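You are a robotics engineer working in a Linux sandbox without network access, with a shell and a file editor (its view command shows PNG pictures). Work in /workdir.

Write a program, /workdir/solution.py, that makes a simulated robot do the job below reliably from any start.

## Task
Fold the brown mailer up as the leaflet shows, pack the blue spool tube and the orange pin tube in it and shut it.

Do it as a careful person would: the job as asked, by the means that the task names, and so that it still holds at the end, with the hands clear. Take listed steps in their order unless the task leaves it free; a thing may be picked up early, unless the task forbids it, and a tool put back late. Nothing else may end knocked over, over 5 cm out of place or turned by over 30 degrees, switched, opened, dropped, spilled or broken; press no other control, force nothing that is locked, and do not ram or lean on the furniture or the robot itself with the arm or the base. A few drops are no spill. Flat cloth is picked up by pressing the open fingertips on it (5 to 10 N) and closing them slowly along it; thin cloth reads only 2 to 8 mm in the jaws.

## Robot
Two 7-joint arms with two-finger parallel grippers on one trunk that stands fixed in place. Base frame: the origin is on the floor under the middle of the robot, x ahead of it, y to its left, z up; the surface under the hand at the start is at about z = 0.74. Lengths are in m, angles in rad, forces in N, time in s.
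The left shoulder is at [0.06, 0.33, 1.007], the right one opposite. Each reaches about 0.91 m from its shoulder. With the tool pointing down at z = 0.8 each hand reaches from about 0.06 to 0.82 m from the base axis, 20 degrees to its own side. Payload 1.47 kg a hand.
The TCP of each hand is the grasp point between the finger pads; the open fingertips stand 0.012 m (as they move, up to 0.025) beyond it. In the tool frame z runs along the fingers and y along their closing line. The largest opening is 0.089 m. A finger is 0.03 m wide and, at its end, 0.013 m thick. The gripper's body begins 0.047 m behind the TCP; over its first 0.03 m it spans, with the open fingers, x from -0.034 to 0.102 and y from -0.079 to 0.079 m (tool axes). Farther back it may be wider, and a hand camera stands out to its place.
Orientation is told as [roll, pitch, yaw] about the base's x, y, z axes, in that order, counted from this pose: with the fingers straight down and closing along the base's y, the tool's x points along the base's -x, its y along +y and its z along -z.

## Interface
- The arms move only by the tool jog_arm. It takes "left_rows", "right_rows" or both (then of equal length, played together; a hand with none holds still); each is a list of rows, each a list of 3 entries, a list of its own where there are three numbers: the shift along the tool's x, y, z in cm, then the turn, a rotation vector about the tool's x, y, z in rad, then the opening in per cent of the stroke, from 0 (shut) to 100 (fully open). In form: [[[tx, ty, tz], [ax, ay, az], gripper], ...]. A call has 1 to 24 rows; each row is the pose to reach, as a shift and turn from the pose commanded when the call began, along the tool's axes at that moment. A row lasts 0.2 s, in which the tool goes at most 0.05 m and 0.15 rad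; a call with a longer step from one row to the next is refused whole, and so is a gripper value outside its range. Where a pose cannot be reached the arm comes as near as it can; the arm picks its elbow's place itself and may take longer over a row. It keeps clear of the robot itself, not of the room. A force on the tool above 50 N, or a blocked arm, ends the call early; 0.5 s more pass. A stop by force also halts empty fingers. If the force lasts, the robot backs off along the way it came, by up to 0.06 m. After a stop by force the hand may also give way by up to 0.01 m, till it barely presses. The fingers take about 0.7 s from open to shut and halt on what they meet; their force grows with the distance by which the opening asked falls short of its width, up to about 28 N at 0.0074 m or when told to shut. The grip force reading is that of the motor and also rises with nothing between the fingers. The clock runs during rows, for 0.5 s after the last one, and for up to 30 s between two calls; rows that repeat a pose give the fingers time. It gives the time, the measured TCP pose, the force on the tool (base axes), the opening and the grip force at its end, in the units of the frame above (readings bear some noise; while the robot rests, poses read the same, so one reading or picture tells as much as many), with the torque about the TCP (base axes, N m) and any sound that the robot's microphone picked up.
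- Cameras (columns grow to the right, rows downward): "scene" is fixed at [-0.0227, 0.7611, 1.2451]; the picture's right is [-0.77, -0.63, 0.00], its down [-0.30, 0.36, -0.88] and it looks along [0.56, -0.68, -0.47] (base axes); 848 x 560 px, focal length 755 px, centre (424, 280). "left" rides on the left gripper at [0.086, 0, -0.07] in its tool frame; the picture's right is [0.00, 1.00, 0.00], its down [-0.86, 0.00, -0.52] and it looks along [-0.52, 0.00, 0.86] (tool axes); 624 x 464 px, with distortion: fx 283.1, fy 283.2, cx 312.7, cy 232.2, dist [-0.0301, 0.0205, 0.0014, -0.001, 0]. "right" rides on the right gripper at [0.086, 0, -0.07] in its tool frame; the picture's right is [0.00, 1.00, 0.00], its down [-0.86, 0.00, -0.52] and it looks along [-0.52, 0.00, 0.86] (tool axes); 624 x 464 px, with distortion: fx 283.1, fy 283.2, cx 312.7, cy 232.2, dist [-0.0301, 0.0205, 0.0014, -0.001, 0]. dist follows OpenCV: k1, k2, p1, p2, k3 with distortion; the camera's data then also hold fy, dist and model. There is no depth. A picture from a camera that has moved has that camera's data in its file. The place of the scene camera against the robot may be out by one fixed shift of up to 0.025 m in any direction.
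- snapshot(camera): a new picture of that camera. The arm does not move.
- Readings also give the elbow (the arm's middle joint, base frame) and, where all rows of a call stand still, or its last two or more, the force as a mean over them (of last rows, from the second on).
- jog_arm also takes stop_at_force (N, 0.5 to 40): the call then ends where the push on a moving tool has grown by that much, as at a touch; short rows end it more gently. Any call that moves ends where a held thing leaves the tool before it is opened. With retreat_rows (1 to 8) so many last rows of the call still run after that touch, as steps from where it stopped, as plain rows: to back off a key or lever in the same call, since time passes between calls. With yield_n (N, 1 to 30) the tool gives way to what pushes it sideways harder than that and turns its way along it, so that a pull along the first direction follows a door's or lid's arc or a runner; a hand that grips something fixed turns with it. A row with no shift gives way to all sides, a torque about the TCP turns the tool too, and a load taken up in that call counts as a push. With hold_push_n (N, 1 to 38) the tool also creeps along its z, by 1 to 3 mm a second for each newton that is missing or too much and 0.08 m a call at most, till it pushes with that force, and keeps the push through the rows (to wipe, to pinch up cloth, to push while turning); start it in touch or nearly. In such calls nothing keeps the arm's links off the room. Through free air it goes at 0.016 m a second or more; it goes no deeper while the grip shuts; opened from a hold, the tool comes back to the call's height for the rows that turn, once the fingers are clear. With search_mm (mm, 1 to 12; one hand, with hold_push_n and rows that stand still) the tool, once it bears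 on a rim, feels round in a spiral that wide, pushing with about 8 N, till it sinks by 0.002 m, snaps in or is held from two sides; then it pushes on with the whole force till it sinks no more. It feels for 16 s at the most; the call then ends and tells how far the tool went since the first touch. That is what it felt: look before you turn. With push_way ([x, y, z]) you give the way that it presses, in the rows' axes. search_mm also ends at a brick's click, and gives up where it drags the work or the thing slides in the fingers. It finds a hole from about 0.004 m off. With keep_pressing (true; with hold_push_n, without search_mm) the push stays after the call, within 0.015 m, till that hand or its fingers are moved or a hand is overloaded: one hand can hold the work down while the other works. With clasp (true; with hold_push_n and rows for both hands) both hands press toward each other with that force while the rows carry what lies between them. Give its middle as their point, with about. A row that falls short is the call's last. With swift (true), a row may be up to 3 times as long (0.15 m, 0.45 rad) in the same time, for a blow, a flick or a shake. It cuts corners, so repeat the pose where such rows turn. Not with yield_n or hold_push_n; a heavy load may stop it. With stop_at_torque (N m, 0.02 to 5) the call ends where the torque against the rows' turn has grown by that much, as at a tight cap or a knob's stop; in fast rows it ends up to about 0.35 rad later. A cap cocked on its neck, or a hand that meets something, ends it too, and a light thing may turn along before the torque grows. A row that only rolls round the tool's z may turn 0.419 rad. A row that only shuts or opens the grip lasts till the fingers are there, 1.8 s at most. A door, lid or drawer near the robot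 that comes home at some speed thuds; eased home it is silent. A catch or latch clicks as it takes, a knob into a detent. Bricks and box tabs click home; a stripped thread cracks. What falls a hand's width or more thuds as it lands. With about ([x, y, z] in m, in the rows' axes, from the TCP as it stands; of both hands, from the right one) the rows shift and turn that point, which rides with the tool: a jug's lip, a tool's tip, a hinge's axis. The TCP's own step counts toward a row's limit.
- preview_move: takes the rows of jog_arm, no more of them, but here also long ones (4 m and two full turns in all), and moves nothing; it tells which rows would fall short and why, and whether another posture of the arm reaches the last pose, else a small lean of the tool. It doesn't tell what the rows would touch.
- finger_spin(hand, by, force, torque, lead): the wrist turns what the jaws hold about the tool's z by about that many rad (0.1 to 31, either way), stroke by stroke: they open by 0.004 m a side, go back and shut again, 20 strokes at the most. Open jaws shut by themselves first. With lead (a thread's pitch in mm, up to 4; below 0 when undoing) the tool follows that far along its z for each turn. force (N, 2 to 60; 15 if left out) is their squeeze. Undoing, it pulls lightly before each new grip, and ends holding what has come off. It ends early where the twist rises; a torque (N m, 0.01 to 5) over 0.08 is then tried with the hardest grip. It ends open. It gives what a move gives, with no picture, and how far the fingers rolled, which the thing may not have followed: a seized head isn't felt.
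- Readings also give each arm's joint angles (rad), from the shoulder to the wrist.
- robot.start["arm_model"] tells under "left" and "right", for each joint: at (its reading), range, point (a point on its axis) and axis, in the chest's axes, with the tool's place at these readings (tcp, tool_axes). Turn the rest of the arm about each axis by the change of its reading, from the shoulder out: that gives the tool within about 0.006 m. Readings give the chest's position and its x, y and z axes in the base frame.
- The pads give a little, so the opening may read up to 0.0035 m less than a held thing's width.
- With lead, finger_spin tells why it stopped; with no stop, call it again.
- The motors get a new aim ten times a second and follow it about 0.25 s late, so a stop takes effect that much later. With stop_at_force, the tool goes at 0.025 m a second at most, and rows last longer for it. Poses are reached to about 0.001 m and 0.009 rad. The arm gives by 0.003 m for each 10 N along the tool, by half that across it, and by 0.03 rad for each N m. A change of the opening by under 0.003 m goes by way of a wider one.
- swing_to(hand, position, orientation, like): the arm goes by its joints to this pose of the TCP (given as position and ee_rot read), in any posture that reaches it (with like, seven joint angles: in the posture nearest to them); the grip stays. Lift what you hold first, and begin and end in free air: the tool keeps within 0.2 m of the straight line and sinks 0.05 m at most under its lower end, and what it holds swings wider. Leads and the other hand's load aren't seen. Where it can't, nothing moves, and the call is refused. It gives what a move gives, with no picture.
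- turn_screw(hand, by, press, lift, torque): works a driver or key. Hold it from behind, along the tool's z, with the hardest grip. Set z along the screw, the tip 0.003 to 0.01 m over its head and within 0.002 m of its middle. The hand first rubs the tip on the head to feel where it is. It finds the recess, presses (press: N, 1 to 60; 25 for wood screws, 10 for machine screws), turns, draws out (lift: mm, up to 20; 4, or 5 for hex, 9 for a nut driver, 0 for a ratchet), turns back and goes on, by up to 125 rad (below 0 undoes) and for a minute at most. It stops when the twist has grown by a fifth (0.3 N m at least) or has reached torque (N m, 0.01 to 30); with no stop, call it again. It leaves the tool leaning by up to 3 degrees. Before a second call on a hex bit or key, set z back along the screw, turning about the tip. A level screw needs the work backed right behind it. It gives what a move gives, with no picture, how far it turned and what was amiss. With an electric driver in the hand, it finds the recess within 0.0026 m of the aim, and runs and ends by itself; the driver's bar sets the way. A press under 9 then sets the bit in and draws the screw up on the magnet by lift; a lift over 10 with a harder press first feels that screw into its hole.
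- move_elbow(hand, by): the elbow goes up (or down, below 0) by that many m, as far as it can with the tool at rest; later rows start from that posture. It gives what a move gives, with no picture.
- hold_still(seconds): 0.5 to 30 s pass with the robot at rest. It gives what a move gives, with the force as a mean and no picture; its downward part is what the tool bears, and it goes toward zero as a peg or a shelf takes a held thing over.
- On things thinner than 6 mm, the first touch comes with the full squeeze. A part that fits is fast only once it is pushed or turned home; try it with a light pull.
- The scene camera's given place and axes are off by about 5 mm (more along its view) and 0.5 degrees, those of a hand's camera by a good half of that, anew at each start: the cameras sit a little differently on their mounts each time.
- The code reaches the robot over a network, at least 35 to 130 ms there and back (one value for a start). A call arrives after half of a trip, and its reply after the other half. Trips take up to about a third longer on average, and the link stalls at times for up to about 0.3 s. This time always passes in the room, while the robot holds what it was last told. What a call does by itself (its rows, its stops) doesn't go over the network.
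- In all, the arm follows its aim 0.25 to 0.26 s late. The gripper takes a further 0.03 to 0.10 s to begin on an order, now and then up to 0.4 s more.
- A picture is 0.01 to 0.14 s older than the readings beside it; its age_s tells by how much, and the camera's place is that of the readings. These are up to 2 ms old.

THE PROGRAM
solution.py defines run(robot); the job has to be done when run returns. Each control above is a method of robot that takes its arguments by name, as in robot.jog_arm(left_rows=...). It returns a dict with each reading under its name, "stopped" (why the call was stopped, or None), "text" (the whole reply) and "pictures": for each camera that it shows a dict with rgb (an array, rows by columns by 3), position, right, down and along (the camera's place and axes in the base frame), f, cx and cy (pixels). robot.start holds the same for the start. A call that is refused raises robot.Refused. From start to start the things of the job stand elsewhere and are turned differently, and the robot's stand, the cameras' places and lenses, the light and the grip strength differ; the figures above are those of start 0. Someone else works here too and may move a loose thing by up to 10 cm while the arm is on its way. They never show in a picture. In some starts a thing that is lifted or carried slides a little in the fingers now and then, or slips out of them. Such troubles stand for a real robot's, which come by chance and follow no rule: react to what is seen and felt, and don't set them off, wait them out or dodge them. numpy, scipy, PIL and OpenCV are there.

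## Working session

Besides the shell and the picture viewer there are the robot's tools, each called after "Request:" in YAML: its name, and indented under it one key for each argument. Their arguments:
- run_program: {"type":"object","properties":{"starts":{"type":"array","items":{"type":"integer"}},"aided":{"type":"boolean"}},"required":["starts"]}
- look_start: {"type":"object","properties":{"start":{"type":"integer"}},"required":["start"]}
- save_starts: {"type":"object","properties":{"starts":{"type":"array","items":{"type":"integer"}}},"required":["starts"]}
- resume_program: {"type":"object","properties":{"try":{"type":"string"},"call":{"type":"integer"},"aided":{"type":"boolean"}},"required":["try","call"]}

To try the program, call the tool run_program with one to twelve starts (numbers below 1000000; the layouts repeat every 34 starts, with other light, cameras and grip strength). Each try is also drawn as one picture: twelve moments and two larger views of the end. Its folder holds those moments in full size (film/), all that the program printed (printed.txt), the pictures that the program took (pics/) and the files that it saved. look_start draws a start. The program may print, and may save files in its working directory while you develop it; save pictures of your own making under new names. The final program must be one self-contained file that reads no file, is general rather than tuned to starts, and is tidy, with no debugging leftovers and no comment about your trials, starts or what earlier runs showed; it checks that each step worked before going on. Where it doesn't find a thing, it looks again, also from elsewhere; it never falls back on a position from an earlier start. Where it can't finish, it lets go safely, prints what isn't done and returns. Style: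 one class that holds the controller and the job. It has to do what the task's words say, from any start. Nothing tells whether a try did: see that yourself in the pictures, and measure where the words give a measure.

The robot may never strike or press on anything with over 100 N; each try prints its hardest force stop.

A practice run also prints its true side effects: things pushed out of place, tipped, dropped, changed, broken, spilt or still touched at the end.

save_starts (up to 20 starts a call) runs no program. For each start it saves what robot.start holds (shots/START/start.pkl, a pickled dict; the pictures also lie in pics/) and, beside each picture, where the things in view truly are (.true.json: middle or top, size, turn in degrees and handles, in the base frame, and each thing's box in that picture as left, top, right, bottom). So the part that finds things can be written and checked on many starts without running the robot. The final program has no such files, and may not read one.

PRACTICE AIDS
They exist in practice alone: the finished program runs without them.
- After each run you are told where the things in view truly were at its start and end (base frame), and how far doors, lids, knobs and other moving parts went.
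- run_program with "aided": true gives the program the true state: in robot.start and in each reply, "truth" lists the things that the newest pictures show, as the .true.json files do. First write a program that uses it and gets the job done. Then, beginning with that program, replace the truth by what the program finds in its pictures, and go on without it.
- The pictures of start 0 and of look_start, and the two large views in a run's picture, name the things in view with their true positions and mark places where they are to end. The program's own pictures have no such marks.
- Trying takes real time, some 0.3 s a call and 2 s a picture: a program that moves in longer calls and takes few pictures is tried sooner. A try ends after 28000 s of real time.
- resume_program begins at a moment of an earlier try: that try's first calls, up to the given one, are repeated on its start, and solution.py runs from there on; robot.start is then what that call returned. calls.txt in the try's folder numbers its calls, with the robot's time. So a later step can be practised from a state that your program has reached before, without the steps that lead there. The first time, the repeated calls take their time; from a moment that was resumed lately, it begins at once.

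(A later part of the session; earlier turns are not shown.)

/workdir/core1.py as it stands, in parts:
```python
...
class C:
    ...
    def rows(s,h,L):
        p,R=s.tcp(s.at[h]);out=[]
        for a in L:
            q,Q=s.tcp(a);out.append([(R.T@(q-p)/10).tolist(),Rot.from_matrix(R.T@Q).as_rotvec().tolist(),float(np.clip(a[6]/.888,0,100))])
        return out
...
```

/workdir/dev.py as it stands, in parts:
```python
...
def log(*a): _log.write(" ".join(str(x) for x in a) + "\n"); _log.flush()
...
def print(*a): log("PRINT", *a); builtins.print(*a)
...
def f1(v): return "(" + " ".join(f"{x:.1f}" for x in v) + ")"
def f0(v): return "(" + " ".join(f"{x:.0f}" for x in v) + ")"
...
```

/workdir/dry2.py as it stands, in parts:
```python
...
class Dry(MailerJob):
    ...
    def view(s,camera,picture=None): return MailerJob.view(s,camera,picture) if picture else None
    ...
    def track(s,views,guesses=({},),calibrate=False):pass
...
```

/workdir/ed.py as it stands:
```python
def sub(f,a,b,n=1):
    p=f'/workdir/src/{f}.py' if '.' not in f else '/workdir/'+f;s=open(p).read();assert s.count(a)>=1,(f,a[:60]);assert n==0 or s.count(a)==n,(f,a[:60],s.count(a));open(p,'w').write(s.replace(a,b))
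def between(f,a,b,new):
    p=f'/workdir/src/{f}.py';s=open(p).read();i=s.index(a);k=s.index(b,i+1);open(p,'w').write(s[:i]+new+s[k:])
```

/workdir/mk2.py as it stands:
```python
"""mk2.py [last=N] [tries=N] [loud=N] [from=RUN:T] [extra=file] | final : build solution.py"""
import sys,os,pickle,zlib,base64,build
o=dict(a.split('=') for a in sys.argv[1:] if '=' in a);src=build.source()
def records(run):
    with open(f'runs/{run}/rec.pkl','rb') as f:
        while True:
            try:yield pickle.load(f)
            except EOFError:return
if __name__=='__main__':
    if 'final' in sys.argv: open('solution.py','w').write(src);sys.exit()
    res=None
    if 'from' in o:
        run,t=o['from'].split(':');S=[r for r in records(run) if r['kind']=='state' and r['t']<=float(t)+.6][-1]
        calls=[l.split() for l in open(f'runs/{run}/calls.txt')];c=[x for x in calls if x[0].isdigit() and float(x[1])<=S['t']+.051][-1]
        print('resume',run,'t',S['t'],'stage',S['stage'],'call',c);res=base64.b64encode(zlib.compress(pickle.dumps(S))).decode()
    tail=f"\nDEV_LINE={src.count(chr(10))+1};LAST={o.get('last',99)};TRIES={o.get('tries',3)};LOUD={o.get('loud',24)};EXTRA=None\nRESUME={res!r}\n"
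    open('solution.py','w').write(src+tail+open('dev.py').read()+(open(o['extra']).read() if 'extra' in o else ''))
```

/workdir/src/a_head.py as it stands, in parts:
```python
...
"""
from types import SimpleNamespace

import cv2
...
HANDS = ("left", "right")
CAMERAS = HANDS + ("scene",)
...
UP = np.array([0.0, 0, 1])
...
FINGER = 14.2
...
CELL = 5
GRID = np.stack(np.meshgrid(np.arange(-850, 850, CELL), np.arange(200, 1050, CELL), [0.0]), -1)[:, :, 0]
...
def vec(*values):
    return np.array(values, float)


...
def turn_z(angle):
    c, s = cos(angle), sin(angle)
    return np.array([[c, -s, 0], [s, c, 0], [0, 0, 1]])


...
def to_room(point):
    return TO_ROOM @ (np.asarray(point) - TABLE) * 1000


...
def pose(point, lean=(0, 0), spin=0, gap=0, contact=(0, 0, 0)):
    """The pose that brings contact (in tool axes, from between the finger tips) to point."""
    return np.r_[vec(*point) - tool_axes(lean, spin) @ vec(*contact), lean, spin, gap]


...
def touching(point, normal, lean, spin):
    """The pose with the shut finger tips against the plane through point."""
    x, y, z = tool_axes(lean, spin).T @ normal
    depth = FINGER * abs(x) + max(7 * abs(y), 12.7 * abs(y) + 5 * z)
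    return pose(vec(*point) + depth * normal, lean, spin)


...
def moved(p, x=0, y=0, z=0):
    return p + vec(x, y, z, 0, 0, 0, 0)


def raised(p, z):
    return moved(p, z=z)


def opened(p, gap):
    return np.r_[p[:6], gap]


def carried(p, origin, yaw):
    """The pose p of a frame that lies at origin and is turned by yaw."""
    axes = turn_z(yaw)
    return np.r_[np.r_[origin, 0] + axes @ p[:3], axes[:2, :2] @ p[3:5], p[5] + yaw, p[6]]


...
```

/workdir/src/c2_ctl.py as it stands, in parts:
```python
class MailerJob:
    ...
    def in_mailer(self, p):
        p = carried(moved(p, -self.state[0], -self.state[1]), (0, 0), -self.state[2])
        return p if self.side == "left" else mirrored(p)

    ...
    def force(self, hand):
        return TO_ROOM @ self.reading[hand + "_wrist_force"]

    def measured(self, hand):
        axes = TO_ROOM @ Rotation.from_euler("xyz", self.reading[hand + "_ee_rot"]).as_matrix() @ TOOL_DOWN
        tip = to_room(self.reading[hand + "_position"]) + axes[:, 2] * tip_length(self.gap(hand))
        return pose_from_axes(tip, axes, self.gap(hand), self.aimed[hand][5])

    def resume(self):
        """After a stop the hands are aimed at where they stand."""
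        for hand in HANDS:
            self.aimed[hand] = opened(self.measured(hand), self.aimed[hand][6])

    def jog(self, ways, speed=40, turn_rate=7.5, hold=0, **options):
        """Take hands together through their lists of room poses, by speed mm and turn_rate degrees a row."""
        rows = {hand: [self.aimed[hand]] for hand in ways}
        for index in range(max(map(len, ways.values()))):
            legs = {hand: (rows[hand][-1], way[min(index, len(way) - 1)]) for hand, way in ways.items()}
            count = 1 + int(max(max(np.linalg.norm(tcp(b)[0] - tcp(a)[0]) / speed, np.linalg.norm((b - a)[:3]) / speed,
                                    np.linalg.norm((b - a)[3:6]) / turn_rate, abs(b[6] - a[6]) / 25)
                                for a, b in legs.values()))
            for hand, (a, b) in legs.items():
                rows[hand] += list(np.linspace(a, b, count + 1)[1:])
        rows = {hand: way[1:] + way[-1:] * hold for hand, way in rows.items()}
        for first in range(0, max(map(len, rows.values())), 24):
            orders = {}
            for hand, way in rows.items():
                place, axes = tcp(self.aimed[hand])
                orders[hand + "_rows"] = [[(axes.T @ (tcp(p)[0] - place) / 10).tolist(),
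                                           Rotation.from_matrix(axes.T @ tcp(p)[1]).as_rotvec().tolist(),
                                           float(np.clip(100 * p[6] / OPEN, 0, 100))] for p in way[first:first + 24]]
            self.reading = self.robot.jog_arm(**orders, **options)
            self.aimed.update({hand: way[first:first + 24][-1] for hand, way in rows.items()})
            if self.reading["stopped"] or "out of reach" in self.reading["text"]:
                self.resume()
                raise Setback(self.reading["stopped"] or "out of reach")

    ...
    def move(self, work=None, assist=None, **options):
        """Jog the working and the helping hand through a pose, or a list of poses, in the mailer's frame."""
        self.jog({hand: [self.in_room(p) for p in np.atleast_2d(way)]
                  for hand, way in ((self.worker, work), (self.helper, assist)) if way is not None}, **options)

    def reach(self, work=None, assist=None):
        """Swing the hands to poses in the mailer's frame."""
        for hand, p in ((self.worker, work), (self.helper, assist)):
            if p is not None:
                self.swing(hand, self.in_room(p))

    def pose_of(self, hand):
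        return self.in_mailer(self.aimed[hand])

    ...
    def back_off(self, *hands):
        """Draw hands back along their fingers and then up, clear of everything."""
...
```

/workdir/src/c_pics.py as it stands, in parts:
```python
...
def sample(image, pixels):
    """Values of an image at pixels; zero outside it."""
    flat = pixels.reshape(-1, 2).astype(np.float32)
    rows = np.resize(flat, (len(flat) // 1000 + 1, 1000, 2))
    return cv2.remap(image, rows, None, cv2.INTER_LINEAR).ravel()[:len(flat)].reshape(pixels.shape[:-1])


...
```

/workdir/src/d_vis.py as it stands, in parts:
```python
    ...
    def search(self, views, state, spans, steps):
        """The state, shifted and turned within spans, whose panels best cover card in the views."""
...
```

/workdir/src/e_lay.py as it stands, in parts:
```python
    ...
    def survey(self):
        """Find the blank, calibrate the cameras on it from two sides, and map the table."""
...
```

View /workdir/view/m.png

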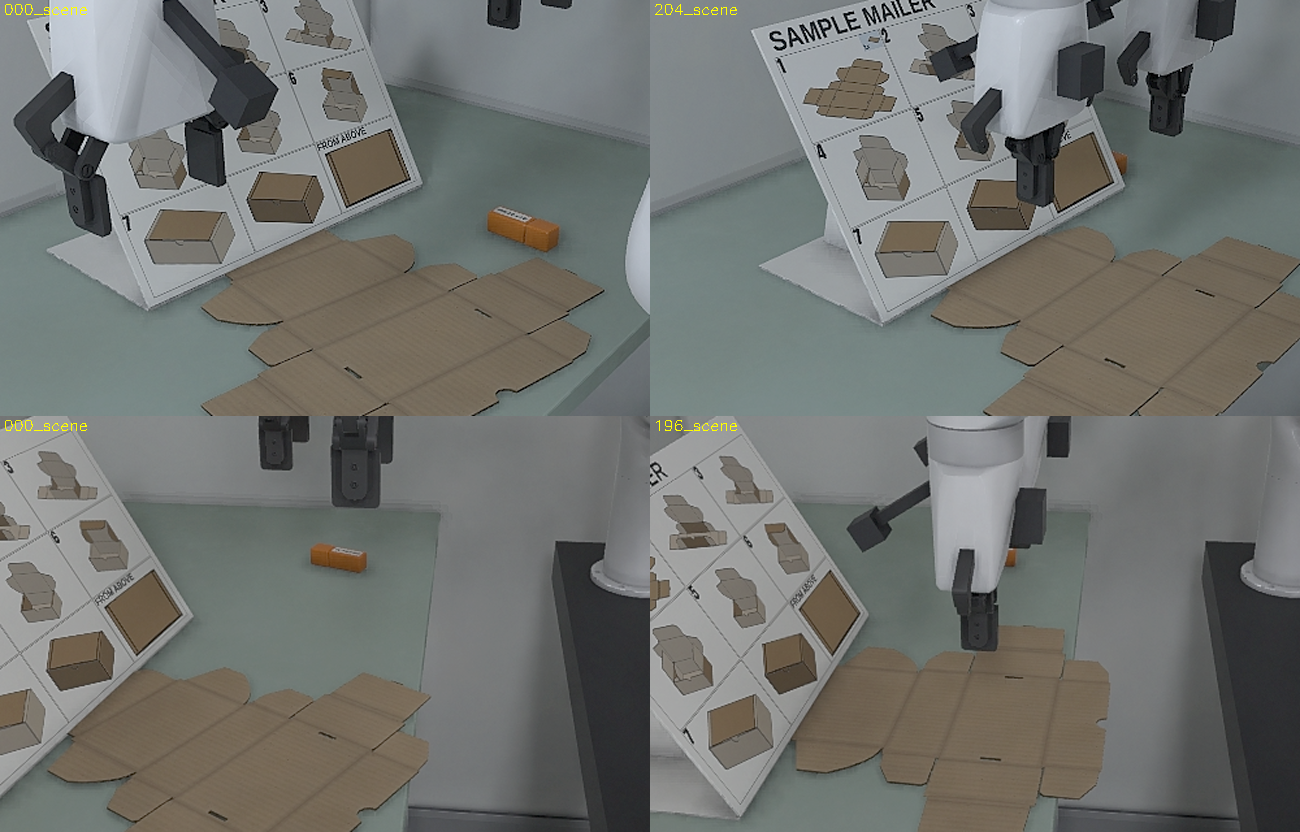

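```bash
cd /workdir; cat runs/044_start0/printed.txt | tail -5; head -12 runs/044_start0/calls.txt | cut -c1-200; python3 - <<'E'
from mk2 import records
for run in ('044_start0','044_start22'):
    for r in records(run):
        if r['kind']=='call' and r['r']['stopped']: print(r['r']['t'],r['r']['stopped'][:200], [l for l in r['r']['text'].split('\n') if 'hardest' in l or 'stops so' in l]); 
E
```

```text
Stopped: the blank does not slide into place. Not done: lay out the blank, raise the front and back walls, lock the left wall, lock the right wall, pack the blue spool tube, pack the orange pin tube, fold the right wing, fold the left wing and the flap, shut the lid.
1 1.2 s swing_to
2 8.3 s swing_to
3 8.4 s snapshot
4 8.6 s snapshot
5 8.8 s snapshot
6 15.3 s swing_to
7 20.1 s swing_to
8 20.3 s snapshot
9 20.5 s snapshot
10 20.8 s snapshot
11 24.4 s swing_to
12 25.7 s jog_arm
85.6 stopped in row 5 (left hand): the force on the tool passed its limit at 50 N (the readings are from after the stop); the commanded pose is now the measured one ['stops so far: 1, the hardest at 50 N']
101.6 stopped in row 3 (left hand): the force on the tool passed its limit at 50 N (the readings are from after the stop); the commanded pose is now the measured one ['stops so far: 2, the hardest at 50 N']
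115.7 stopped in row 5 (left hand): the force on the tool passed its limit at 50 N (the readings are from after the stop); the commanded pose is now the measured one ['stops so far: 3, the hardest at 50 N']
130.0 stopped in row 5 (right hand): the force on the tool passed its limit at 50 N (the readings are from after the stop); the commanded pose is now the measured one ['stops so far: 4, the hardest at 50 N']
147.2 stopped in row 8 (right hand): the force on the tool passed its limit at 50 N (the readings are from after the stop); the commanded pose is now the measured one ['stops so far: 5, the hardest at 50 N']
163.2 stopped in row 2 (left hand): the force on the tool passed its limit at 50 N (the readings are from after the stop); the commanded pose is now the measured one ['stops so far: 6, the hardest at 50 N']
179.7 stopped in row 1 (left hand): the force on the tool passed its limit at 50 N (the readings are from after the stop); the commanded pose is now the measured one ['stops so far: 7, the hardest at 50 N']
195.3 stopped in row 5 (left hand): the force on the tool passed its limit at 50 N (the readings are from after the stop); the commanded pose is now the measured one ['stops so far: 8, the hardest at 50 N']
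209.2 stopped in row 5 (right hand): the force on the tool passed its limit at 50 N (the readings are from after the stop); the commanded pose is now the measured one ['stops so far: 9, the hardest at 50 N']
223.6 stopped in row 1 (left hand): the force on the tool passed its limit at 50 N (the readings are from after the stop); the commanded pose is now the measured one ['stops so far: 10, the hardest at 50 N']
237.6 stopped in row 5 (right hand): the force on the tool passed its limit at 50 N (the readings are from after the stop); the commanded pose is now the measured one ['stops so far: 11, the hardest at 50 N']
76.9 stopped in row 5 (right hand): the force on the tool passed its limit at 50 N (the readings are from after the stop); the commanded pose is now the measured one ['stops so far: 1, the hardest at 50 N']
90.6 stopped in row 5 (right hand): the force on the tool passed its limit at 50 N (the readings are from after the stop); the commanded pose is now the measured one ['stops so far: 2, the hardest at 50 N']
104.4 stopped in row 5 (left hand): the force on the tool passed its limit at 50 N (the readings are from after the stop); the commanded pose is now the measured one ['stops so far: 3, the hardest at 50 N']
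120.5 stopped in row 5 (left hand): the force on the tool passed its limit at 50 N (the readings are from after the stop); the commanded pose is now the measured one ['stops so far: 4, the hardest at 50 N']
134.6 stopped in row 5 (left hand): the force on the tool passed its limit at 50 N (the readings are from after the stop); the commanded pose is now the measured one ['stops so far: 5, the hardest at 50 N']
149.1 stopped in row 3 (left hand): the force on the tool passed its limit at 50 N (the readings are from after the stop); the commanded pose is now the measured one ['stops so far: 6, the hardest at 50 N']
163.9 stopped in row 4 (right hand): the force on the tool passed its limit at 50 N (the readings are from after the stop); the commanded pose is now the measured one ['stops so far: 7, the hardest at 50 N']
177.8 stopped in row 5 (left hand): the force on the tool passed its limit at 50 N (the readings are from after the stop); the commanded pose is now the measured one ['stops so far: 8, the hardest at 50 N']
204.0 stopped in row 5 (right hand): the force on the tool passed its limit at 50 N (the readings are from after the stop); the commanded pose is now the measured one ['stops so far: 9, the hardest at 50 N']
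204.8 stopped in row 1 (right hand): the force on the tool passed its limit at 50 N (the readings are from after the stop); the commanded pose is now the measured one ['stops so far: 10, the hardest at 50 N']
218.0 stopped in row 5 (left hand): the force on the tool passed its limit at 50 N (the readings are from after the stop); the commanded pose is now the measured one ['stops so far: 11, the hardest at 50 N']
```

```bash
cd /workdir; cat geo.py | head -80; cat dry2.py | head -70; cat build.py
```

```text
import numpy as np,cv2,itertools
from scipy.spatial import ConvexHull
from scipy.spatial.transform import Rotation as Rot
import kin
R0=np.diag([-1.,1.,-1.])
def rv(v): return Rot.from_rotvec(np.asarray(v,float)).as_matrix()
def Rx(d): return rv([np.radians(d),0,0])
def Ry(d): return rv([0,np.radians(d),0])
def Rz(d): return rv([0,0,np.radians(d)])
def V(*a): return np.array(a,float)
def tipz(g):
    c=(g/100*0.0888/2-0.00894)/0.055
    return 12+55*(np.sqrt(1-c*c)-0.7643)
def tool(az,tilt,spin):
    a=np.radians(az)
    return rv(V(-np.sin(a),np.cos(a),0)*np.radians(tilt))@Rz(spin-180)@R0
def bx(x,y,z): return np.array(list(itertools.product(x,y,z)),float)
def cyl(r,z): return np.array([[r*np.cos(a),r*np.sin(a),h] for a in np.arange(0,6.28,.5236) for h in z])
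class Part:
    def __init__(s,name,v,step=6):
        s.name=name;h=ConvexHull(v);s.v=v;s.tri=v[h.simplices];s.n=h.equations[:,:3];s.eq=np.unique(np.round(h.equations,4),axis=0)
        P=[]
        for a,b,c in s.tri:
            n=int(max(np.linalg.norm(a-b),np.linalg.norm(b-c),np.linalg.norm(a-c))/step)+1
            P+=[a+(b-a)*i/n+(c-a)*j/n for i in range(n+1) for j in range(n+1-i)]
        P=np.array(P);s.p=P[np.unique(np.round(P/(step*.7)),axis=0,return_index=True)[1]];s.p=np.vstack([s.p,v])
    def sd(s,P): return (P@s.eq[:,:3].T+s.eq[:,3]).max(1)
_H={}
def hand(g):
    g=round(g)
    if g in _H:return _H[g]
    G=g*.444;t=tipz(g);L=[]
    for k in (1,-1):
        m=V(1,k,1)
        L.append(Part('tip',np.vstack([bx((-14.2,14.2),(G,G+7),(t,)),bx((-14.2,14.2),(G,G+12.7),(t-5,t-38))])*m,4))
        L.append(Part('finger',np.vstack([bx((-14,14),(G+2,G+12.7),(t-14,)),bx((-14,14),(G+6,G+34),(t-62,))])*m))
        L.append(Part('knuckle',np.array([[x,y,z] for x in(-7,7) for y,z in((50,-95),(50,-75),(66,-47),(76,-47),(87,-72))],float)*m))
    L.append(Part('body',np.vstack([bx((-26,26),(-50,50),(-47,)),bx((-33,33),(-52,52),(-90,)),cyl(40,(-150,)),bx((-20,20),(-48,48),(-146,))]),8))
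    L.append(Part('cam',bx((-14,14),(-14,14),(-24,2))@Ry(-31).T+V(86,0,-70)))
    L.append(Part('brk',np.vstack([bx((36,),(-5,5),(-128,-116)),bx((86,),(-5,5),(-92,-80))])))
    L.append(Part('motor',bx((-58,-30),(-22,22),(-125,-80)),8))
    L.append(Part('wrist',cyl(42,(-150,-285)),12))
    _H[g]=L;return L
def pose(tip,R,g=0,off=(0,0,0)): return V(*tip)-R@(V(*off)+V(0,0,tipz(g))),R,g
def hpts(ps,skip=()):
    p,R,g=ps;return np.vstack([q.p for q in hand(g) if q.name not in skip])@R.T+p
def dist(ps,P,skip=()):
    p,R,g=ps;Q=(P-p)@R
    return min((q.sd(Q).min(),q.name) for q in hand(g) if q.name not in skip)
def hh(a,b): return max(dist(a,hpts(b)),dist(b,hpts(a)))
EAR=[(0,3),(45,3),(49,6.5),(49,39.5),(19,57),(0,58.4)]
WING=[(0,1.5),(14,4.5),(29,13),(43,27),(52,44),(52,75),(0,93)]
def panels(A):
    """name -> (3D polygon, normal); A: angles fw,bw,lid,tuck,lfe,rfe,lbe,rbe,lw,rw,lo,lt,li,ro,rt,ri"""
    a=lambda k:A.get(k,0);out={}
    def add(n,o,R,poly): out[n]=(np.array([[x,y,0] for x,y in poly])@R.T+o,R[:,2])
    add('base',V(0,0,1.5),np.eye(3),[(-88,-51.5),(88,-51.5),(88,51.5),(-88,51.5)])
    for n,k in (('f',-1),('b',1)):
        o=V(0,51.5*k,1.5);R=Rx(k*a(n+'w'))
        add(n+'w',o,R,[(-85,0),(85,0),(85,58.4*k),(-85,58.4*k)])
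        for m,j in (('l',-1),('r',1)):
            add(m+n+'e',o+R@V(85*j,0,0),R@Ry(-j*a(m+n+'e')),[(u*j,h*k) for u,h in EAR])
    o=o+R@V(0,59.1,0);R=R@Rx(a('lid'));add('lid',o,R,[(-77,0),(77,0),(77,99.4),(-77,99.4)])
    for m,j in (('l',-1),('r',1)): add(m+'w',o+R@V(77*j,0,0),R@Ry(-j*a(m+'w')),[(u*j,h) for u,h in WING])
    add('tuck',o+R@V(0,99.4,0),R@Rx(a('tuck')),[(-73.5,0),(73.5,0),(73.5,30),(66,46),(52,52),(-52,52),(-66,46),(-73.5,30)])
    for m,j in (('l',-1),('r',1)):
        o=V(88.3*j,0,1.5);R=np.eye(3)
        for n,L,w in (('o',59,52),('t',6.7,50),('i',57.6,48)):
            R=R@Ry(-j*a(m+n));add(m+n,o,R,[(0,-w),(L*j,-w),(L*j,w),(0,w)]);o=o+R@V(L*j,0,0)
    return out
def ppts(poly,step=5):
    P=[];c=poly.mean(0)
    for a,b in zip(poly,np.roll(poly,-1,0)):
        n=int(max(np.linalg.norm(a-b),np.linalg.norm(a-c))/step)+1
        P+=[a+(b-a)*i/n+(c-a)*j/n for i in range(n+1) for j in range(0,n+1-i,2)]
    return np.array(P)
def clear(ps,A,skip=(),touch=(),lim=8):
    """list of (distance, panel, part) under lim; panels in touch ignore finger tips"""
    r=[]
    for n,(poly,nz) in panels(A).items():
"""dry2.py full|lay starts... : the real program against a kinematic stand-in"""
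import sys,build,tr,geo,pickle
exec(build.source())
np.set_printoptions(precision=0,suppress=True,linewidth=200)
c1={};exec(open('core1.py').read().replace("_f=open('log.txt','w')","").replace("_q=open('q.txt','w')",""),c1)
EDGE={i:390 for i in(2,7,11,13,24,30)};EDGE.update({i:440 for i in(3,6,9,10,20,21,23,26,29,31,33)});EDGE.update({0:295,15:295,16:295,18:270,26:416,3:420})
WALL=[480,635,645,645,485,490,545,640,635,685,535,690,635,590,630,535,535,540,635,685,690,540,585,590,700,590,640,625,650,500,645,630,635,595]
SHORT=dict(zip(MODEL.names[1:],'fw bw lid tuck lfe lbe lw lo lt li rfe rbe rw ro rt ri'.split()))
def segd(a,b,c,d):
    u=np.linspace(0,1,8)[:,None];return np.linalg.norm((a+(b-a)*u)[:,None]-(c+(d-c)*u)[None],axis=2).min()
class Fake:
    class Refused(Exception):pass
    def __init__(s,i):
        s.start=tr.start(i);s.i=i;s.q={h:np.array(s.start[h+'_joint angles']) for h in HANDS};s.t=0;s.notes={}
        s.p={h:(np.array(s.start[h+'_position']),TOOL_DOWN.copy()) for h in HANDS};s.g={h:OPEN for h in HANDS}
    def read(s):
        r={'stopped':None,'text':'','t':s.t}
        for h in HANDS:r.update({h+'_position':s.p[h][0],h+'_ee_rot':Rotation.from_matrix(s.p[h][1]@TOOL_DOWN).as_euler('xyz'),h+'_finger_gap':s.g[h]/1000,h+'_joint angles':s.q[h],h+'_wrist_force':np.zeros(3)})
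        return r
    def note(s,k,v,mx=False):
        f=sys._getframe();n=[]
        while f:
            if f.f_code.co_filename=='<string>' and f.f_code.co_name not in('jog','move','swing','reach','achieve','crease','<lambda>','run','bring'):n.append(f'{f.f_code.co_name}:{f.f_lineno}')
            f=f.f_back
        d=s.notes.setdefault((n+['survey'])[0]+(' R' if s.job.side=='right' else ''),{});d[k]=(max if mx else min)(d.get(k,v),v)
    def check(s,hands,box):
        J={h:forward(h,s.q[h]) for h in HANDS};ps={h:(to_room(J[h][0]),TO_ROOM@J[h][1],s.g[h]/.888) for h in HANDS};job=s.job
        for h in hands:
            m=np.minimum(s.q[h]-JOINT_LOW,JOINT_HIGH-s.q[h]);j=m.argmin()
            if m[j]<.15:s.note(f'{h[0]}q{j+1}',round(m[j],2))
            P=geo.hpts(ps[h]);x=max(-1000*J[h][2][3:,1].min()+65,P[:,0].max())
            if WALL[s.i]-x<25:s.note(h[0]+'wall',round(WALL[s.i]-x))
            if job.clear is not None:
                Q=P-np.c_[0*P[:,0],np.minimum(P[:,2],265)*.73-15,0*P[:,0]];Q=Q[Q[:,2]<280];c=((Q[:,:2]-GRID[0,0,:2])/CELL).astype(int).clip(0,(339,169))
                if s.leaf[c[:,1],c[:,0]].any():s.note(h[0]+'LEAF',1)
            for t in (BLUE,ORANGE):
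                if t.name in job.tubes and not(h==t.hand and job.busy is t):
                    pl=job.tubes[t.name];Q=(P-np.r_[pl[:2],13])@turn_z(pl[2]);d=(abs(Q)-(t.length/2,13,13)).max(1).min()
                    if d<15 and pl[3]==0:s.note(h[0]+t.name[:4],round(d))
            if box and P[:,2].min()<8:s.note(h[0]+'LOW',round(P[:,2].min()))
            if job.state[3:].any() or box:
                M=turn_z(-job.state[2]);p=(M@(ps[h][0]-np.r_[job.state[:2],0]),M@ps[h][1],ps[h][2]);A={SHORT[n]:a for n,a in zip(MODEL.names[1:],job.state[3:])}
                if box and job.state[3:].any():
                    for d,n,part in geo.clear(p,A,lim=10)[:1]:s.note(f'{h[0]}-{n}-{part}',d)
        if np.linalg.norm(ps['left'][0]-ps['right'][0])<300:
            d=geo.hh(ps['left'],ps['right'])
            if d[0]<12:s.note('hh',round(d[0]))
        A,B=J['left'][2],J['right'][2];d=min(segd(A[i],A[k],B[j],B[l]) for i,k in((3,4),(5,6)) for j,l in((3,4),(5,6)))
        if d<.125:s.note('arms',round(d,2))
    def jog_arm(s,left_rows=None,right_rows=None,**kw):
        R={h:r for h,r in(('left',left_rows),('right',right_rows)) if r};p0=dict(s.p);n=len(left_rows or right_rows);assert n<=24;last=dict(p0)
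        for i in range(n):
            for h,r in R.items():
                new=(p0[h][0]+p0[h][1]@r[i][0]/100,p0[h][1]@Rotation.from_rotvec(r[i][1]).as_matrix())
                assert np.linalg.norm(new[0]-s.p[h][0])<.05 and Rotation.from_matrix(new[1]@s.p[h][1].T).magnitude()<.15
                s.p[h]=new;s.g[h]=r[i][2]*.888
            if i==n-1 or any(np.linalg.norm(s.p[h][0]-last[h][0])>.025 or abs(s.p[h][1]-last[h][1]).max()>.15 for h in R):
                for h in R:
                    s.q[h],e=c1['ik'](h,*s.p[h],s.q[h],k=0,n=10)
                    if e>.002:s.note(h[0]+'REACH',round(e*1000),True)
                last=dict(s.p);s.check(R,False)
        s.t+=n*.2+.6;return s.read()
    def swing_to(s,hand,position,orientation,like):
        q0=s.q[hand];s.p[hand]=(np.array(position),Rotation.from_euler('xyz',orientation).as_matrix()@TOOL_DOWN)
        e=np.linalg.norm(forward(hand,like)[0]-position)
        if e>.002:s.note(hand[0]+'REACH',round(e*1000),True)
        if abs(q0[2])>.8 and s.t>9:s.note(hand[0]+'drift',round(q0[2],2));s.note('q',str(np.round(q0*100))+str(s.job.state[3:]))
        for u in np.linspace(0,1,9)[1:]:s.q[hand]=q0+(np.array(like)-q0)*u;s.check([hand],True)
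        s.t+=1.5+abs(like-q0).max();return s.read()
    def hold_still(s,seconds):s.t+=seconds;return s.read()
def source(): return ''.join(open(f'/workdir/src/{n}.py').read() for n in('a_head','b_model','c_pics','c2_ctl','d_vis','e_lay','f_fold'))
```

```bash
cd /workdir; python3 - <<'E'
from ed import *
sub('a_head','from types import SimpleNamespace\n','import re\nfrom types import SimpleNamespace\n')
sub('c2_ctl','''        """Take hands together through their lists of room poses, by speed mm and turn_rate degrees a row."""
''','''        """Take hands together through their lists of room poses, by speed mm and turn_rate degrees a row.

        Card that slides off between open fingers stops the robot as a lost load does; then the move
        goes on. A grip that matters is checked by its width afterwards.
        """
''')
sub('c2_ctl','''            if self.reading["stopped"] or "out of reach" in self.reading["text"]:
''','''            slip = re.search(r"row (\\d+).*left the tool", self.reading["stopped"] or "")
            if slip:
                rest = {hand: rows.get(hand, [])[first + int(slip[1]):] or [self.aimed[hand]] for hand in HANDS}
                self.resume()
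                return self.jog(rest, speed, turn_rate, **options)
            if self.reading["stopped"] or "out of reach" in self.reading["text"]:
''')
E
cat > x2.py <<'E'

def EXTRA(s):
    s.survey()
    def ahead(x):
        ys = np.arange(120, 400, CELL)
        points = s.state[:2] + np.c_[0 * ys + x, ys] @ turn_z(s.state[2])[:2, :2].T
        clear = sample(s.clear, (points - GRID[0, 0, :2]) / CELL)
        return ys[np.r_[clear[:-1], 0].argmin()]
    def leaf():
        L = s.robot.T.get("leaflet")
        log("   leaflet", L and (f0(to_room(L["centre"])), L["yaw"] + 90, L["tilt"], s.robot.t - s.robot.seen["leaflet"]))
    leaf()
    log("foot", [ahead(x) for x in (-200, -170, -138, 138, 170, 200)])
    s.side = "right"
    foot = ahead(138)
    stop = pose((-138, foot - 16, 5), (15, -20), 0)
    hook = touching((-170, 47 + FINGER, 0), UP, (-8, -20), 90)
    s.move(*(opened(s.pose_of(h), 0) for h in (s.worker, s.helper)))
    s.reach(moved(hook, 0, 15, 110))
    s.reach(assist=moved(stop, 10, -20, 110))
    s.move([moved(hook, 0, 15, 15)], [moved(stop, 0, -10, 15)], hold=1)
    s.move([moved(hook, 0, 15, -3)], [stop], speed=6, hold=1)
    hook = raised(hook, -3)
    s.track([s.view(c) for c in CAMERAS]); leaf()
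    for i in range(8):
        pivot = vec(72, 215) if i < 2 else vec(110, 200)
        def about(a): return carried(moved(hook, *-pivot), pivot, a)
        try:
            s.move([about(0), about(4), about(8)], speed=6, hold=2)
        except Setback: pass
        log("  F", f1(s.force(s.worker)), f1(s.force(s.helper)), f1(s.in_mailer(s.measured(s.worker))[:3]))
        try: s.track([s.view(c) for c in CAMERAS])
        except Setback: pass
        leaf()
    s.back_off(*HANDS)
    s.survey(); leaf()
    log("foot", [ahead(x) for x in (-200, -170, -138, 138, 170, 200)])
E
python3 mk2.py extra=x2.py loud=12
```

```text
(no output)
```

Request:
run_program:
  starts: [0,14,22]
  aided: true

```text
start 0: the program ran to its end; ended at 102 s after 64 calls; force stops 3, the hardest at 50 N; side effects: none; picture: runs/045_start0/film.png
truly, at the start (base frame, m): brown mailer middle [0.44, 0.126, 0.742], turned -102.0 degrees; blue spool tube middle [0.382, 0.394, 0.753], turned 134.0 degrees; brown mailer inside top [0.444, 0.125, 0.743], turned -102.0 degrees; orange pin tube middle [0.481, -0.125, 0.753], turned 177.0 degrees; brown mailer left inner wall middle [0.478, 0.305, 0.742], turned to 0.1 degrees (shut 90.0, open 0.0); brown mailer left wall top middle [0.471, 0.273, 0.742], turned to -0.2 degrees (shut 90.0, open 0.0); brown mailer right inner wall middle [0.403, -0.053, 0.742], turned to 0.1 degrees (shut 90.0, open 0.0); brown mailer left outer wall middle [0.464, 0.241, 0.742], turned to -0.4 degrees (shut 90.0, open 0.0); brown mailer right wall top middle [0.409, -0.022, 0.742], turned to 0.1 degrees (shut 90.0, open 0.0); brown mailer right back ear middle [0.496, 0.004, 0.742], turned to 0.8 degrees (shut 90.0, open 0.0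); brown mailer right outer wall middle [0.416, 0.01, 0.741], turned to 0.4 degrees (shut 90.0, open 0.0); brown mailer left front ear middle [0.384, 0.247, 0.742], turned to -0.0 degrees (shut 90.0, open 0.0); brown mailer left back ear middle [0.54, 0.215, 0.742], turned to -0.0 degrees (shut 90.0, open 0.0); brown mailer right lid wing middle [0.577, -0.004, 0.742], turned to 0.5 degrees (shut 90.0, open 0.0); brown mailer right front ear middle [0.34, 0.037, 0.742], turned to 0.6 degrees (shut 90.0, open 0.0); brown mailer back wall middle [0.52, 0.109, 0.742], turned to -0.0 degrees (shut 90.0, open 0.0)
truly, at the end (base frame, m): brown mailer middle [0.518, 0.108, 0.742], turned -94.0 degrees; blue spool tube middle [0.382, 0.394, 0.753], turned 134.0 degrees; brown mailer inside top [0.522, 0.107, 0.743], turned -94.0 degrees; orange pin tube middle [0.481, -0.125, 0.753], turned 177.0 degrees; brown mailer right wall top middle [0.508, -0.043, 0.742], turned to -0.1 degrees (shut 90.0, open 0.0); brown mailer left wall top middle [0.528, 0.258, 0.742], turned to -0.1 degrees (shut 90.0, open 0.0); brown mailer right outer wall middle [0.51, -0.01, 0.742], turned to 0.1 degrees (shut 90.0, open 0.0); brown mailer right inner wall middle [0.506, -0.075, 0.742], turned to 0.2 degrees (shut 90.0, open 0.0); brown mailer left outer wall middle [0.526, 0.225, 0.742], turned to -0.0 degrees (shut 90.0, open 0.0); brown mailer left inner wall middle [0.53, 0.29, 0.742], turned to 0.2 degrees (shut 90.0, open 0.0); brown mailer left front ear middle [0.446, 0.22, 0.742], turned to 0.1 degrees (shut 90.0, open 0.0); brown mailer right back ear middle [0.59, -0.005, 0.742], turned to 0.7 degrees (shut 90.0, open 0.0); brown mailer right front ear middle [0.431, 0.006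, 0.742], turned to 0.4 degrees (shut 90.0, open 0.0); brown mailer left back ear middle [0.604, 0.209, 0.742], turned to -0.0 degrees (shut 90.0, open 0.0); brown mailer right lid wing middle [0.671, -0.001, 0.743], turned to 1.0 degrees (shut 90.0, open 0.0); brown mailer front wall middle [0.437, 0.113, 0.742], turned to 0.3 degrees (shut 90.0, open 0.0)
truly, parts that move: brown mailer left inner wall turns from 90 (shut) to 0 (open) degrees: 0.1 at the start, 0.1 to 0.2 on the way, 0.2 at the end; brown mailer left wall top turns from 90 (shut) to 0 (open) degrees: -0.2 at the start, -0.3 to -0 on the way, -0.1 at the end; brown mailer right inner wall turns from 90 (shut) to 0 (open) degrees: 0.1 at the start, 0 to 1 on the way, 0.2 at the end; brown mailer left outer wall turns from 90 (shut) to 0 (open) degrees: -0.4 at the start, -0.6 to 0 on the way, -0 at the end; brown mailer right wall top turns from 90 (shut) to 0 (open) degrees: 0.1 at the start, -0.5 to 0.2 on the way, -0.1 at the end; brown mailer right back ear turns from 90 (shut) to 0 (open) degrees: 0.8 at the start, 0.7 to 0.8 on the way, 0.7 at the end; brown mailer right outer wall turns from 90 (shut) to 0 (open) degrees: 0.4 at the start, -0.2 to 0.8 on the way, 0.1 at the end; brown mailer left front ear turns from 90 (shut) to 0 (open) degrees: -0 at the start, -0 to 0.1 on the way, 0.1 at the end

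start 14: the program ran to its end; ended at 90 s after 64 calls; force stops 0; side effects: none; picture: runs/045_start14/film.png
truly, at the start (base frame, m): brown mailer middle [0.492, -0.027, 0.742], turned -88.0 degrees; blue spool tube middle [0.482, 0.264, 0.753], turned 66.0 degrees; brown mailer inside top [0.496, -0.027, 0.744], turned -88.0 degrees; orange pin tube middle [0.416, -0.441, 0.753], turned 117.0 degrees; brown mailer left inner wall middle [0.485, 0.155, 0.742], turned to 0.1 degrees (shut 90.0, open 0.0); brown mailer left wall top middle [0.487, 0.123, 0.742], turned to 0.1 degrees (shut 90.0, open 0.0); brown mailer left front ear middle [0.409, 0.077, 0.742], turned to 1.2 degrees (shut 90.0, open 0.0); brown mailer left outer wall middle [0.488, 0.09, 0.742], turned to 0.8 degrees (shut 90.0, open 0.0); brown mailer left back ear middle [0.568, 0.083, 0.742], turned to 0.6 degrees (shut 90.0, open 0.0); brown mailer front wall middle [0.412, -0.031, 0.742], turned to -0.0 degrees (shut 90.0, open 0.0); brown mailer left lid wing middle [0.649, 0.077, 0.742], turned to 0.6 degrees (shut 90.0, open 0.0); brown mailer back wall middle [0.574, -0.024, 0.742], turned to -0.0 degrees (shut 90.0, open 0.0); brown mailer right front ear middle [0.417, -0.138, 0.743], turned to -0.0 degrees (shut 90.0, open 0.0); brown mailer right inner wall middle [0.5, -0.21, 0.744], turned to -0.0 degrees (shut 90.0, open 0.0); brown mailer right wall top middle [0.498, -0.178, 0.743], turned to -0.1 degrees (shut 90.0, open 0.0); brown mailer right outer wall middle [0.497, -0.145, 0.743], turned to -0.4 degrees (shut 90.0, open 0.0)
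truly, at the end (base frame, m): brown mailer middle [0.575, 0.057, 0.742], turned -108.0 degrees; blue spool tube middle [0.486, 0.274, 0.753], turned 68.0 degrees; brown mailer inside top [0.579, 0.055, 0.744], turned -108.0 degrees; orange pin tube middle [0.416, -0.441, 0.753], turned 117.0 degrees; brown mailer right back ear middle [0.618, -0.07, 0.743], turned to -0.0 degrees (shut 90.0, open 0.0); brown mailer right wall top middle [0.529, -0.087, 0.742], turned to 0.5 degrees (shut 90.0, open 0.0); brown mailer left front ear middle [0.532, 0.183, 0.742], turned to 1.1 degrees (shut 90.0, open 0.0); brown mailer right outer wall middle [0.539, -0.056, 0.742], turned to -2.1 degrees (shut 90.0, open 0.0); brown mailer left wall top middle [0.621, 0.2, 0.742], turned to 0.0 degrees (shut 90.0, open 0.0); brown mailer left outer wall middle [0.611, 0.169, 0.742], turned to 0.6 degrees (shut 90.0, open 0.0); brown mailer right inner wall middle [0.519, -0.117, 0.742], turned to 1.0 degrees (shut 90.0, open 0.0); brown mailer left inner wall middle [0.631, 0.231, 0.742], turned to 0.0 degrees (shut 90.0, open 0.0); brown mailer right lid wing middle [0.698, -0.086, 0.743], turned to -0.0 degrees (shut 90.0, open 0.0); brown mailer right front ear middle [0.466, -0.021, 0.744], turned to -0.0 degrees (shut 90.0, open 0.0); brown mailer left back ear middle [0.683, 0.135, 0.742], turned to 0.6 degrees (shut 90.0, open 0.0); brown mailer front wall middle [0.498, 0.081, 0.743], turned to 0.7 degrees (shut 90.0, open 0.0)
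truly, parts that move: brown mailer left inner wall turns from 90 (shut) to 0 (open) degrees: 0.1 at the start, 0 to 0.1 on the way, 0 at the end; brown mailer left wall top turns from 90 (shut) to 0 (open) degrees: 0.1 at the start, 0 to 0.1 on the way, 0 at the end; brown mailer left front ear turns from 90 (shut) to 0 (open) degrees: 1.2 at the start, 1.1 to 1.2 on the way, 1.1 at the end; brown mailer left outer wall turns from 90 (shut) to 0 (open) degrees: 0.8 at the start, 0.6 to 0.8 on the way, 0.6 at the end; brown mailer left back ear turns from 90 (shut) to 0 (open) degrees: 0.6 at the start, 0.6 to 0.6 on the way, 0.6 at the end; brown mailer front wall turns from 90 (shut) to 0 (open) degrees: -0 at the start, -0 to 0.8 on the way, 0.7 at the end; brown mailer left lid wing turns from 90 (shut) to 0 (open) degrees: 0.6 at the start, 0.6 to 0.6 on the way, 0.6 at the end; brown mailer back wall turns from 90 (shut) to 0 (open) degrees: -0 at the start, -1.5 to -0 on the way, -0 at the end

start 22: the program ran to its end; ended at 86 s after 64 calls; force stops 3, the hardest at 50 N; side effects: none; picture: runs/045_start22/film.png
truly, at the start (base frame, m): brown mailer middle [0.474, 0.183, 0.742], turned -119.0 degrees; blue spool tube middle [0.413, 0.409, 0.753], turned -59.0 degrees; brown mailer inside top [0.477, 0.181, 0.744], turned -119.0 degrees; orange pin tube middle [0.483, -0.335, 0.753], turned -20.0 degrees; brown mailer right back ear middle [0.491, 0.051, 0.742], turned to 0.9 degrees (shut 90.0, open 0.0); brown mailer right lid wing middle [0.566, 0.019, 0.742], turned to 0.6 degrees (shut 90.0, open 0.0); brown mailer right inner wall middle [0.385, 0.023, 0.742], turned to 0.1 degrees (shut 90.0, open 0.0); brown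 mailer right wall top middle [0.4, 0.051, 0.742], turned to 0.1 degrees (shut 90.0, open 0.0); brown mailer right outer wall middle [0.416, 0.08, 0.742], turned to 0.7 degrees (shut 90.0, open 0.0); brown mailer back wall middle [0.545, 0.144, 0.742], turned to -0.0 degrees (shut 90.0, open 0.0); brown mailer lid middle [0.614, 0.105, 0.743], turned to 0.2 degrees (shut 90.0, open 0.0); brown mailer right front ear middle [0.352, 0.128, 0.742], turned to 0.8 degrees (shut 90.0, open 0.0); brown mailer tuck flap middle [0.68, 0.069, 0.744], turned to 1.7 degrees (shut 90.0, open 0.0); brown mailer front wall middle [0.403, 0.222, 0.742], turned to -0.0 degrees (shut 90.0, open 0.0); leaflet middle [0.782, 0.045, 0.873], turned -101.0 degrees; brown mailer left front ear middle [0.456, 0.316, 0.743], turned to -0.0 degrees (shut 90.0, open 0.0)
truly, at the end (base frame, m): brown mailer middle [0.517, 0.167, 0.742], turned -108.0 degrees; blue spool tube middle [0.413, 0.409, 0.753], turned -59.0 degrees; brown mailer inside top [0.521, 0.166, 0.743], turned -108.0 degrees; orange pin tube middle [0.483, -0.335, 0.753], turned -20.0 degrees; brown mailer left outer wall middle [0.553, 0.28, 0.742], turned to -0.1 degrees (shut 90.0, open 0.0); brown mailer left front ear middle [0.474, 0.294, 0.742], turned to 0.1 degrees (shut 90.0, open 0.0); brown mailer right inner wall middle [0.461, -0.007, 0.742], turned to 0.2 degrees (shut 90.0, open 0.0); brown mailer left wall top middle [0.563, 0.311, 0.742], turned to -0.1 degrees (shut 90.0, open 0.0); brown mailer right wall top middle [0.471, 0.024, 0.742], turned to -0.1 degrees (shut 90.0, open 0.0); brown mailer right back ear middle [0.56, 0.041, 0.742], turned to 0.7 degrees (shut 90.0, open 0.0); brown mailer left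 inner wall middle [0.573, 0.341, 0.742], turned to 0.2 degrees (shut 90.0, open 0.0); brown mailer right outer wall middle [0.481, 0.055, 0.742], turned to 0.1 degrees (shut 90.0, open 0.0); brown mailer front wall middle [0.44, 0.192, 0.742], turned to 0.4 degrees (shut 90.0, open 0.0); brown mailer left back ear middle [0.626, 0.245, 0.742], turned to -0.0 degrees (shut 90.0, open 0.0); brown mailer right lid wing middle [0.64, 0.024, 0.743], turned to 0.9 degrees (shut 90.0, open 0.0); brown mailer back wall middle [0.594, 0.143, 0.742], turned to 0.3 degrees (shut 90.0, open 0.0)
truly, parts that move: brown mailer right back ear turns from 90 (shut) to 0 (open) degrees: 0.9 at the start, 0.7 to 1.1 on the way, 0.7 at the end; brown mailer right lid wing turns from 90 (shut) to 0 (open) degrees: 0.6 at the start, 0.6 to 1.1 on the way, 0.9 at the end; brown mailer right inner wall turns from 90 (shut) to 0 (open) degrees: 0.1 at the start, -0 to 0.7 on the way, 0.2 at the end; brown mailer right wall top turns from 90 (shut) to 0 (open) degrees: 0.1 at the start, -0.4 to 0.1 on the way, -0.1 at the end; brown mailer right outer wall turns from 90 (shut) to 0 (open) degrees: 0.7 at the start, -0.1 to 1 on the way, 0.1 at the end; brown mailer back wall turns from 90 (shut) to 0 (open) degrees: -0 at the start, -0.1 to 0.6 on the way, 0.3 at the end; brown mailer lid turns from 90 (shut) to 0 (open) degrees: 0.2 at the start, 0.1 to 0.7 on the way, 0.7 at the end; brown mailer right front ear turns from 90 (shut) to 0 (open) degrees: 0.8 at the start, 0.5 to 1.1 on the way, 0.5 at the end
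```

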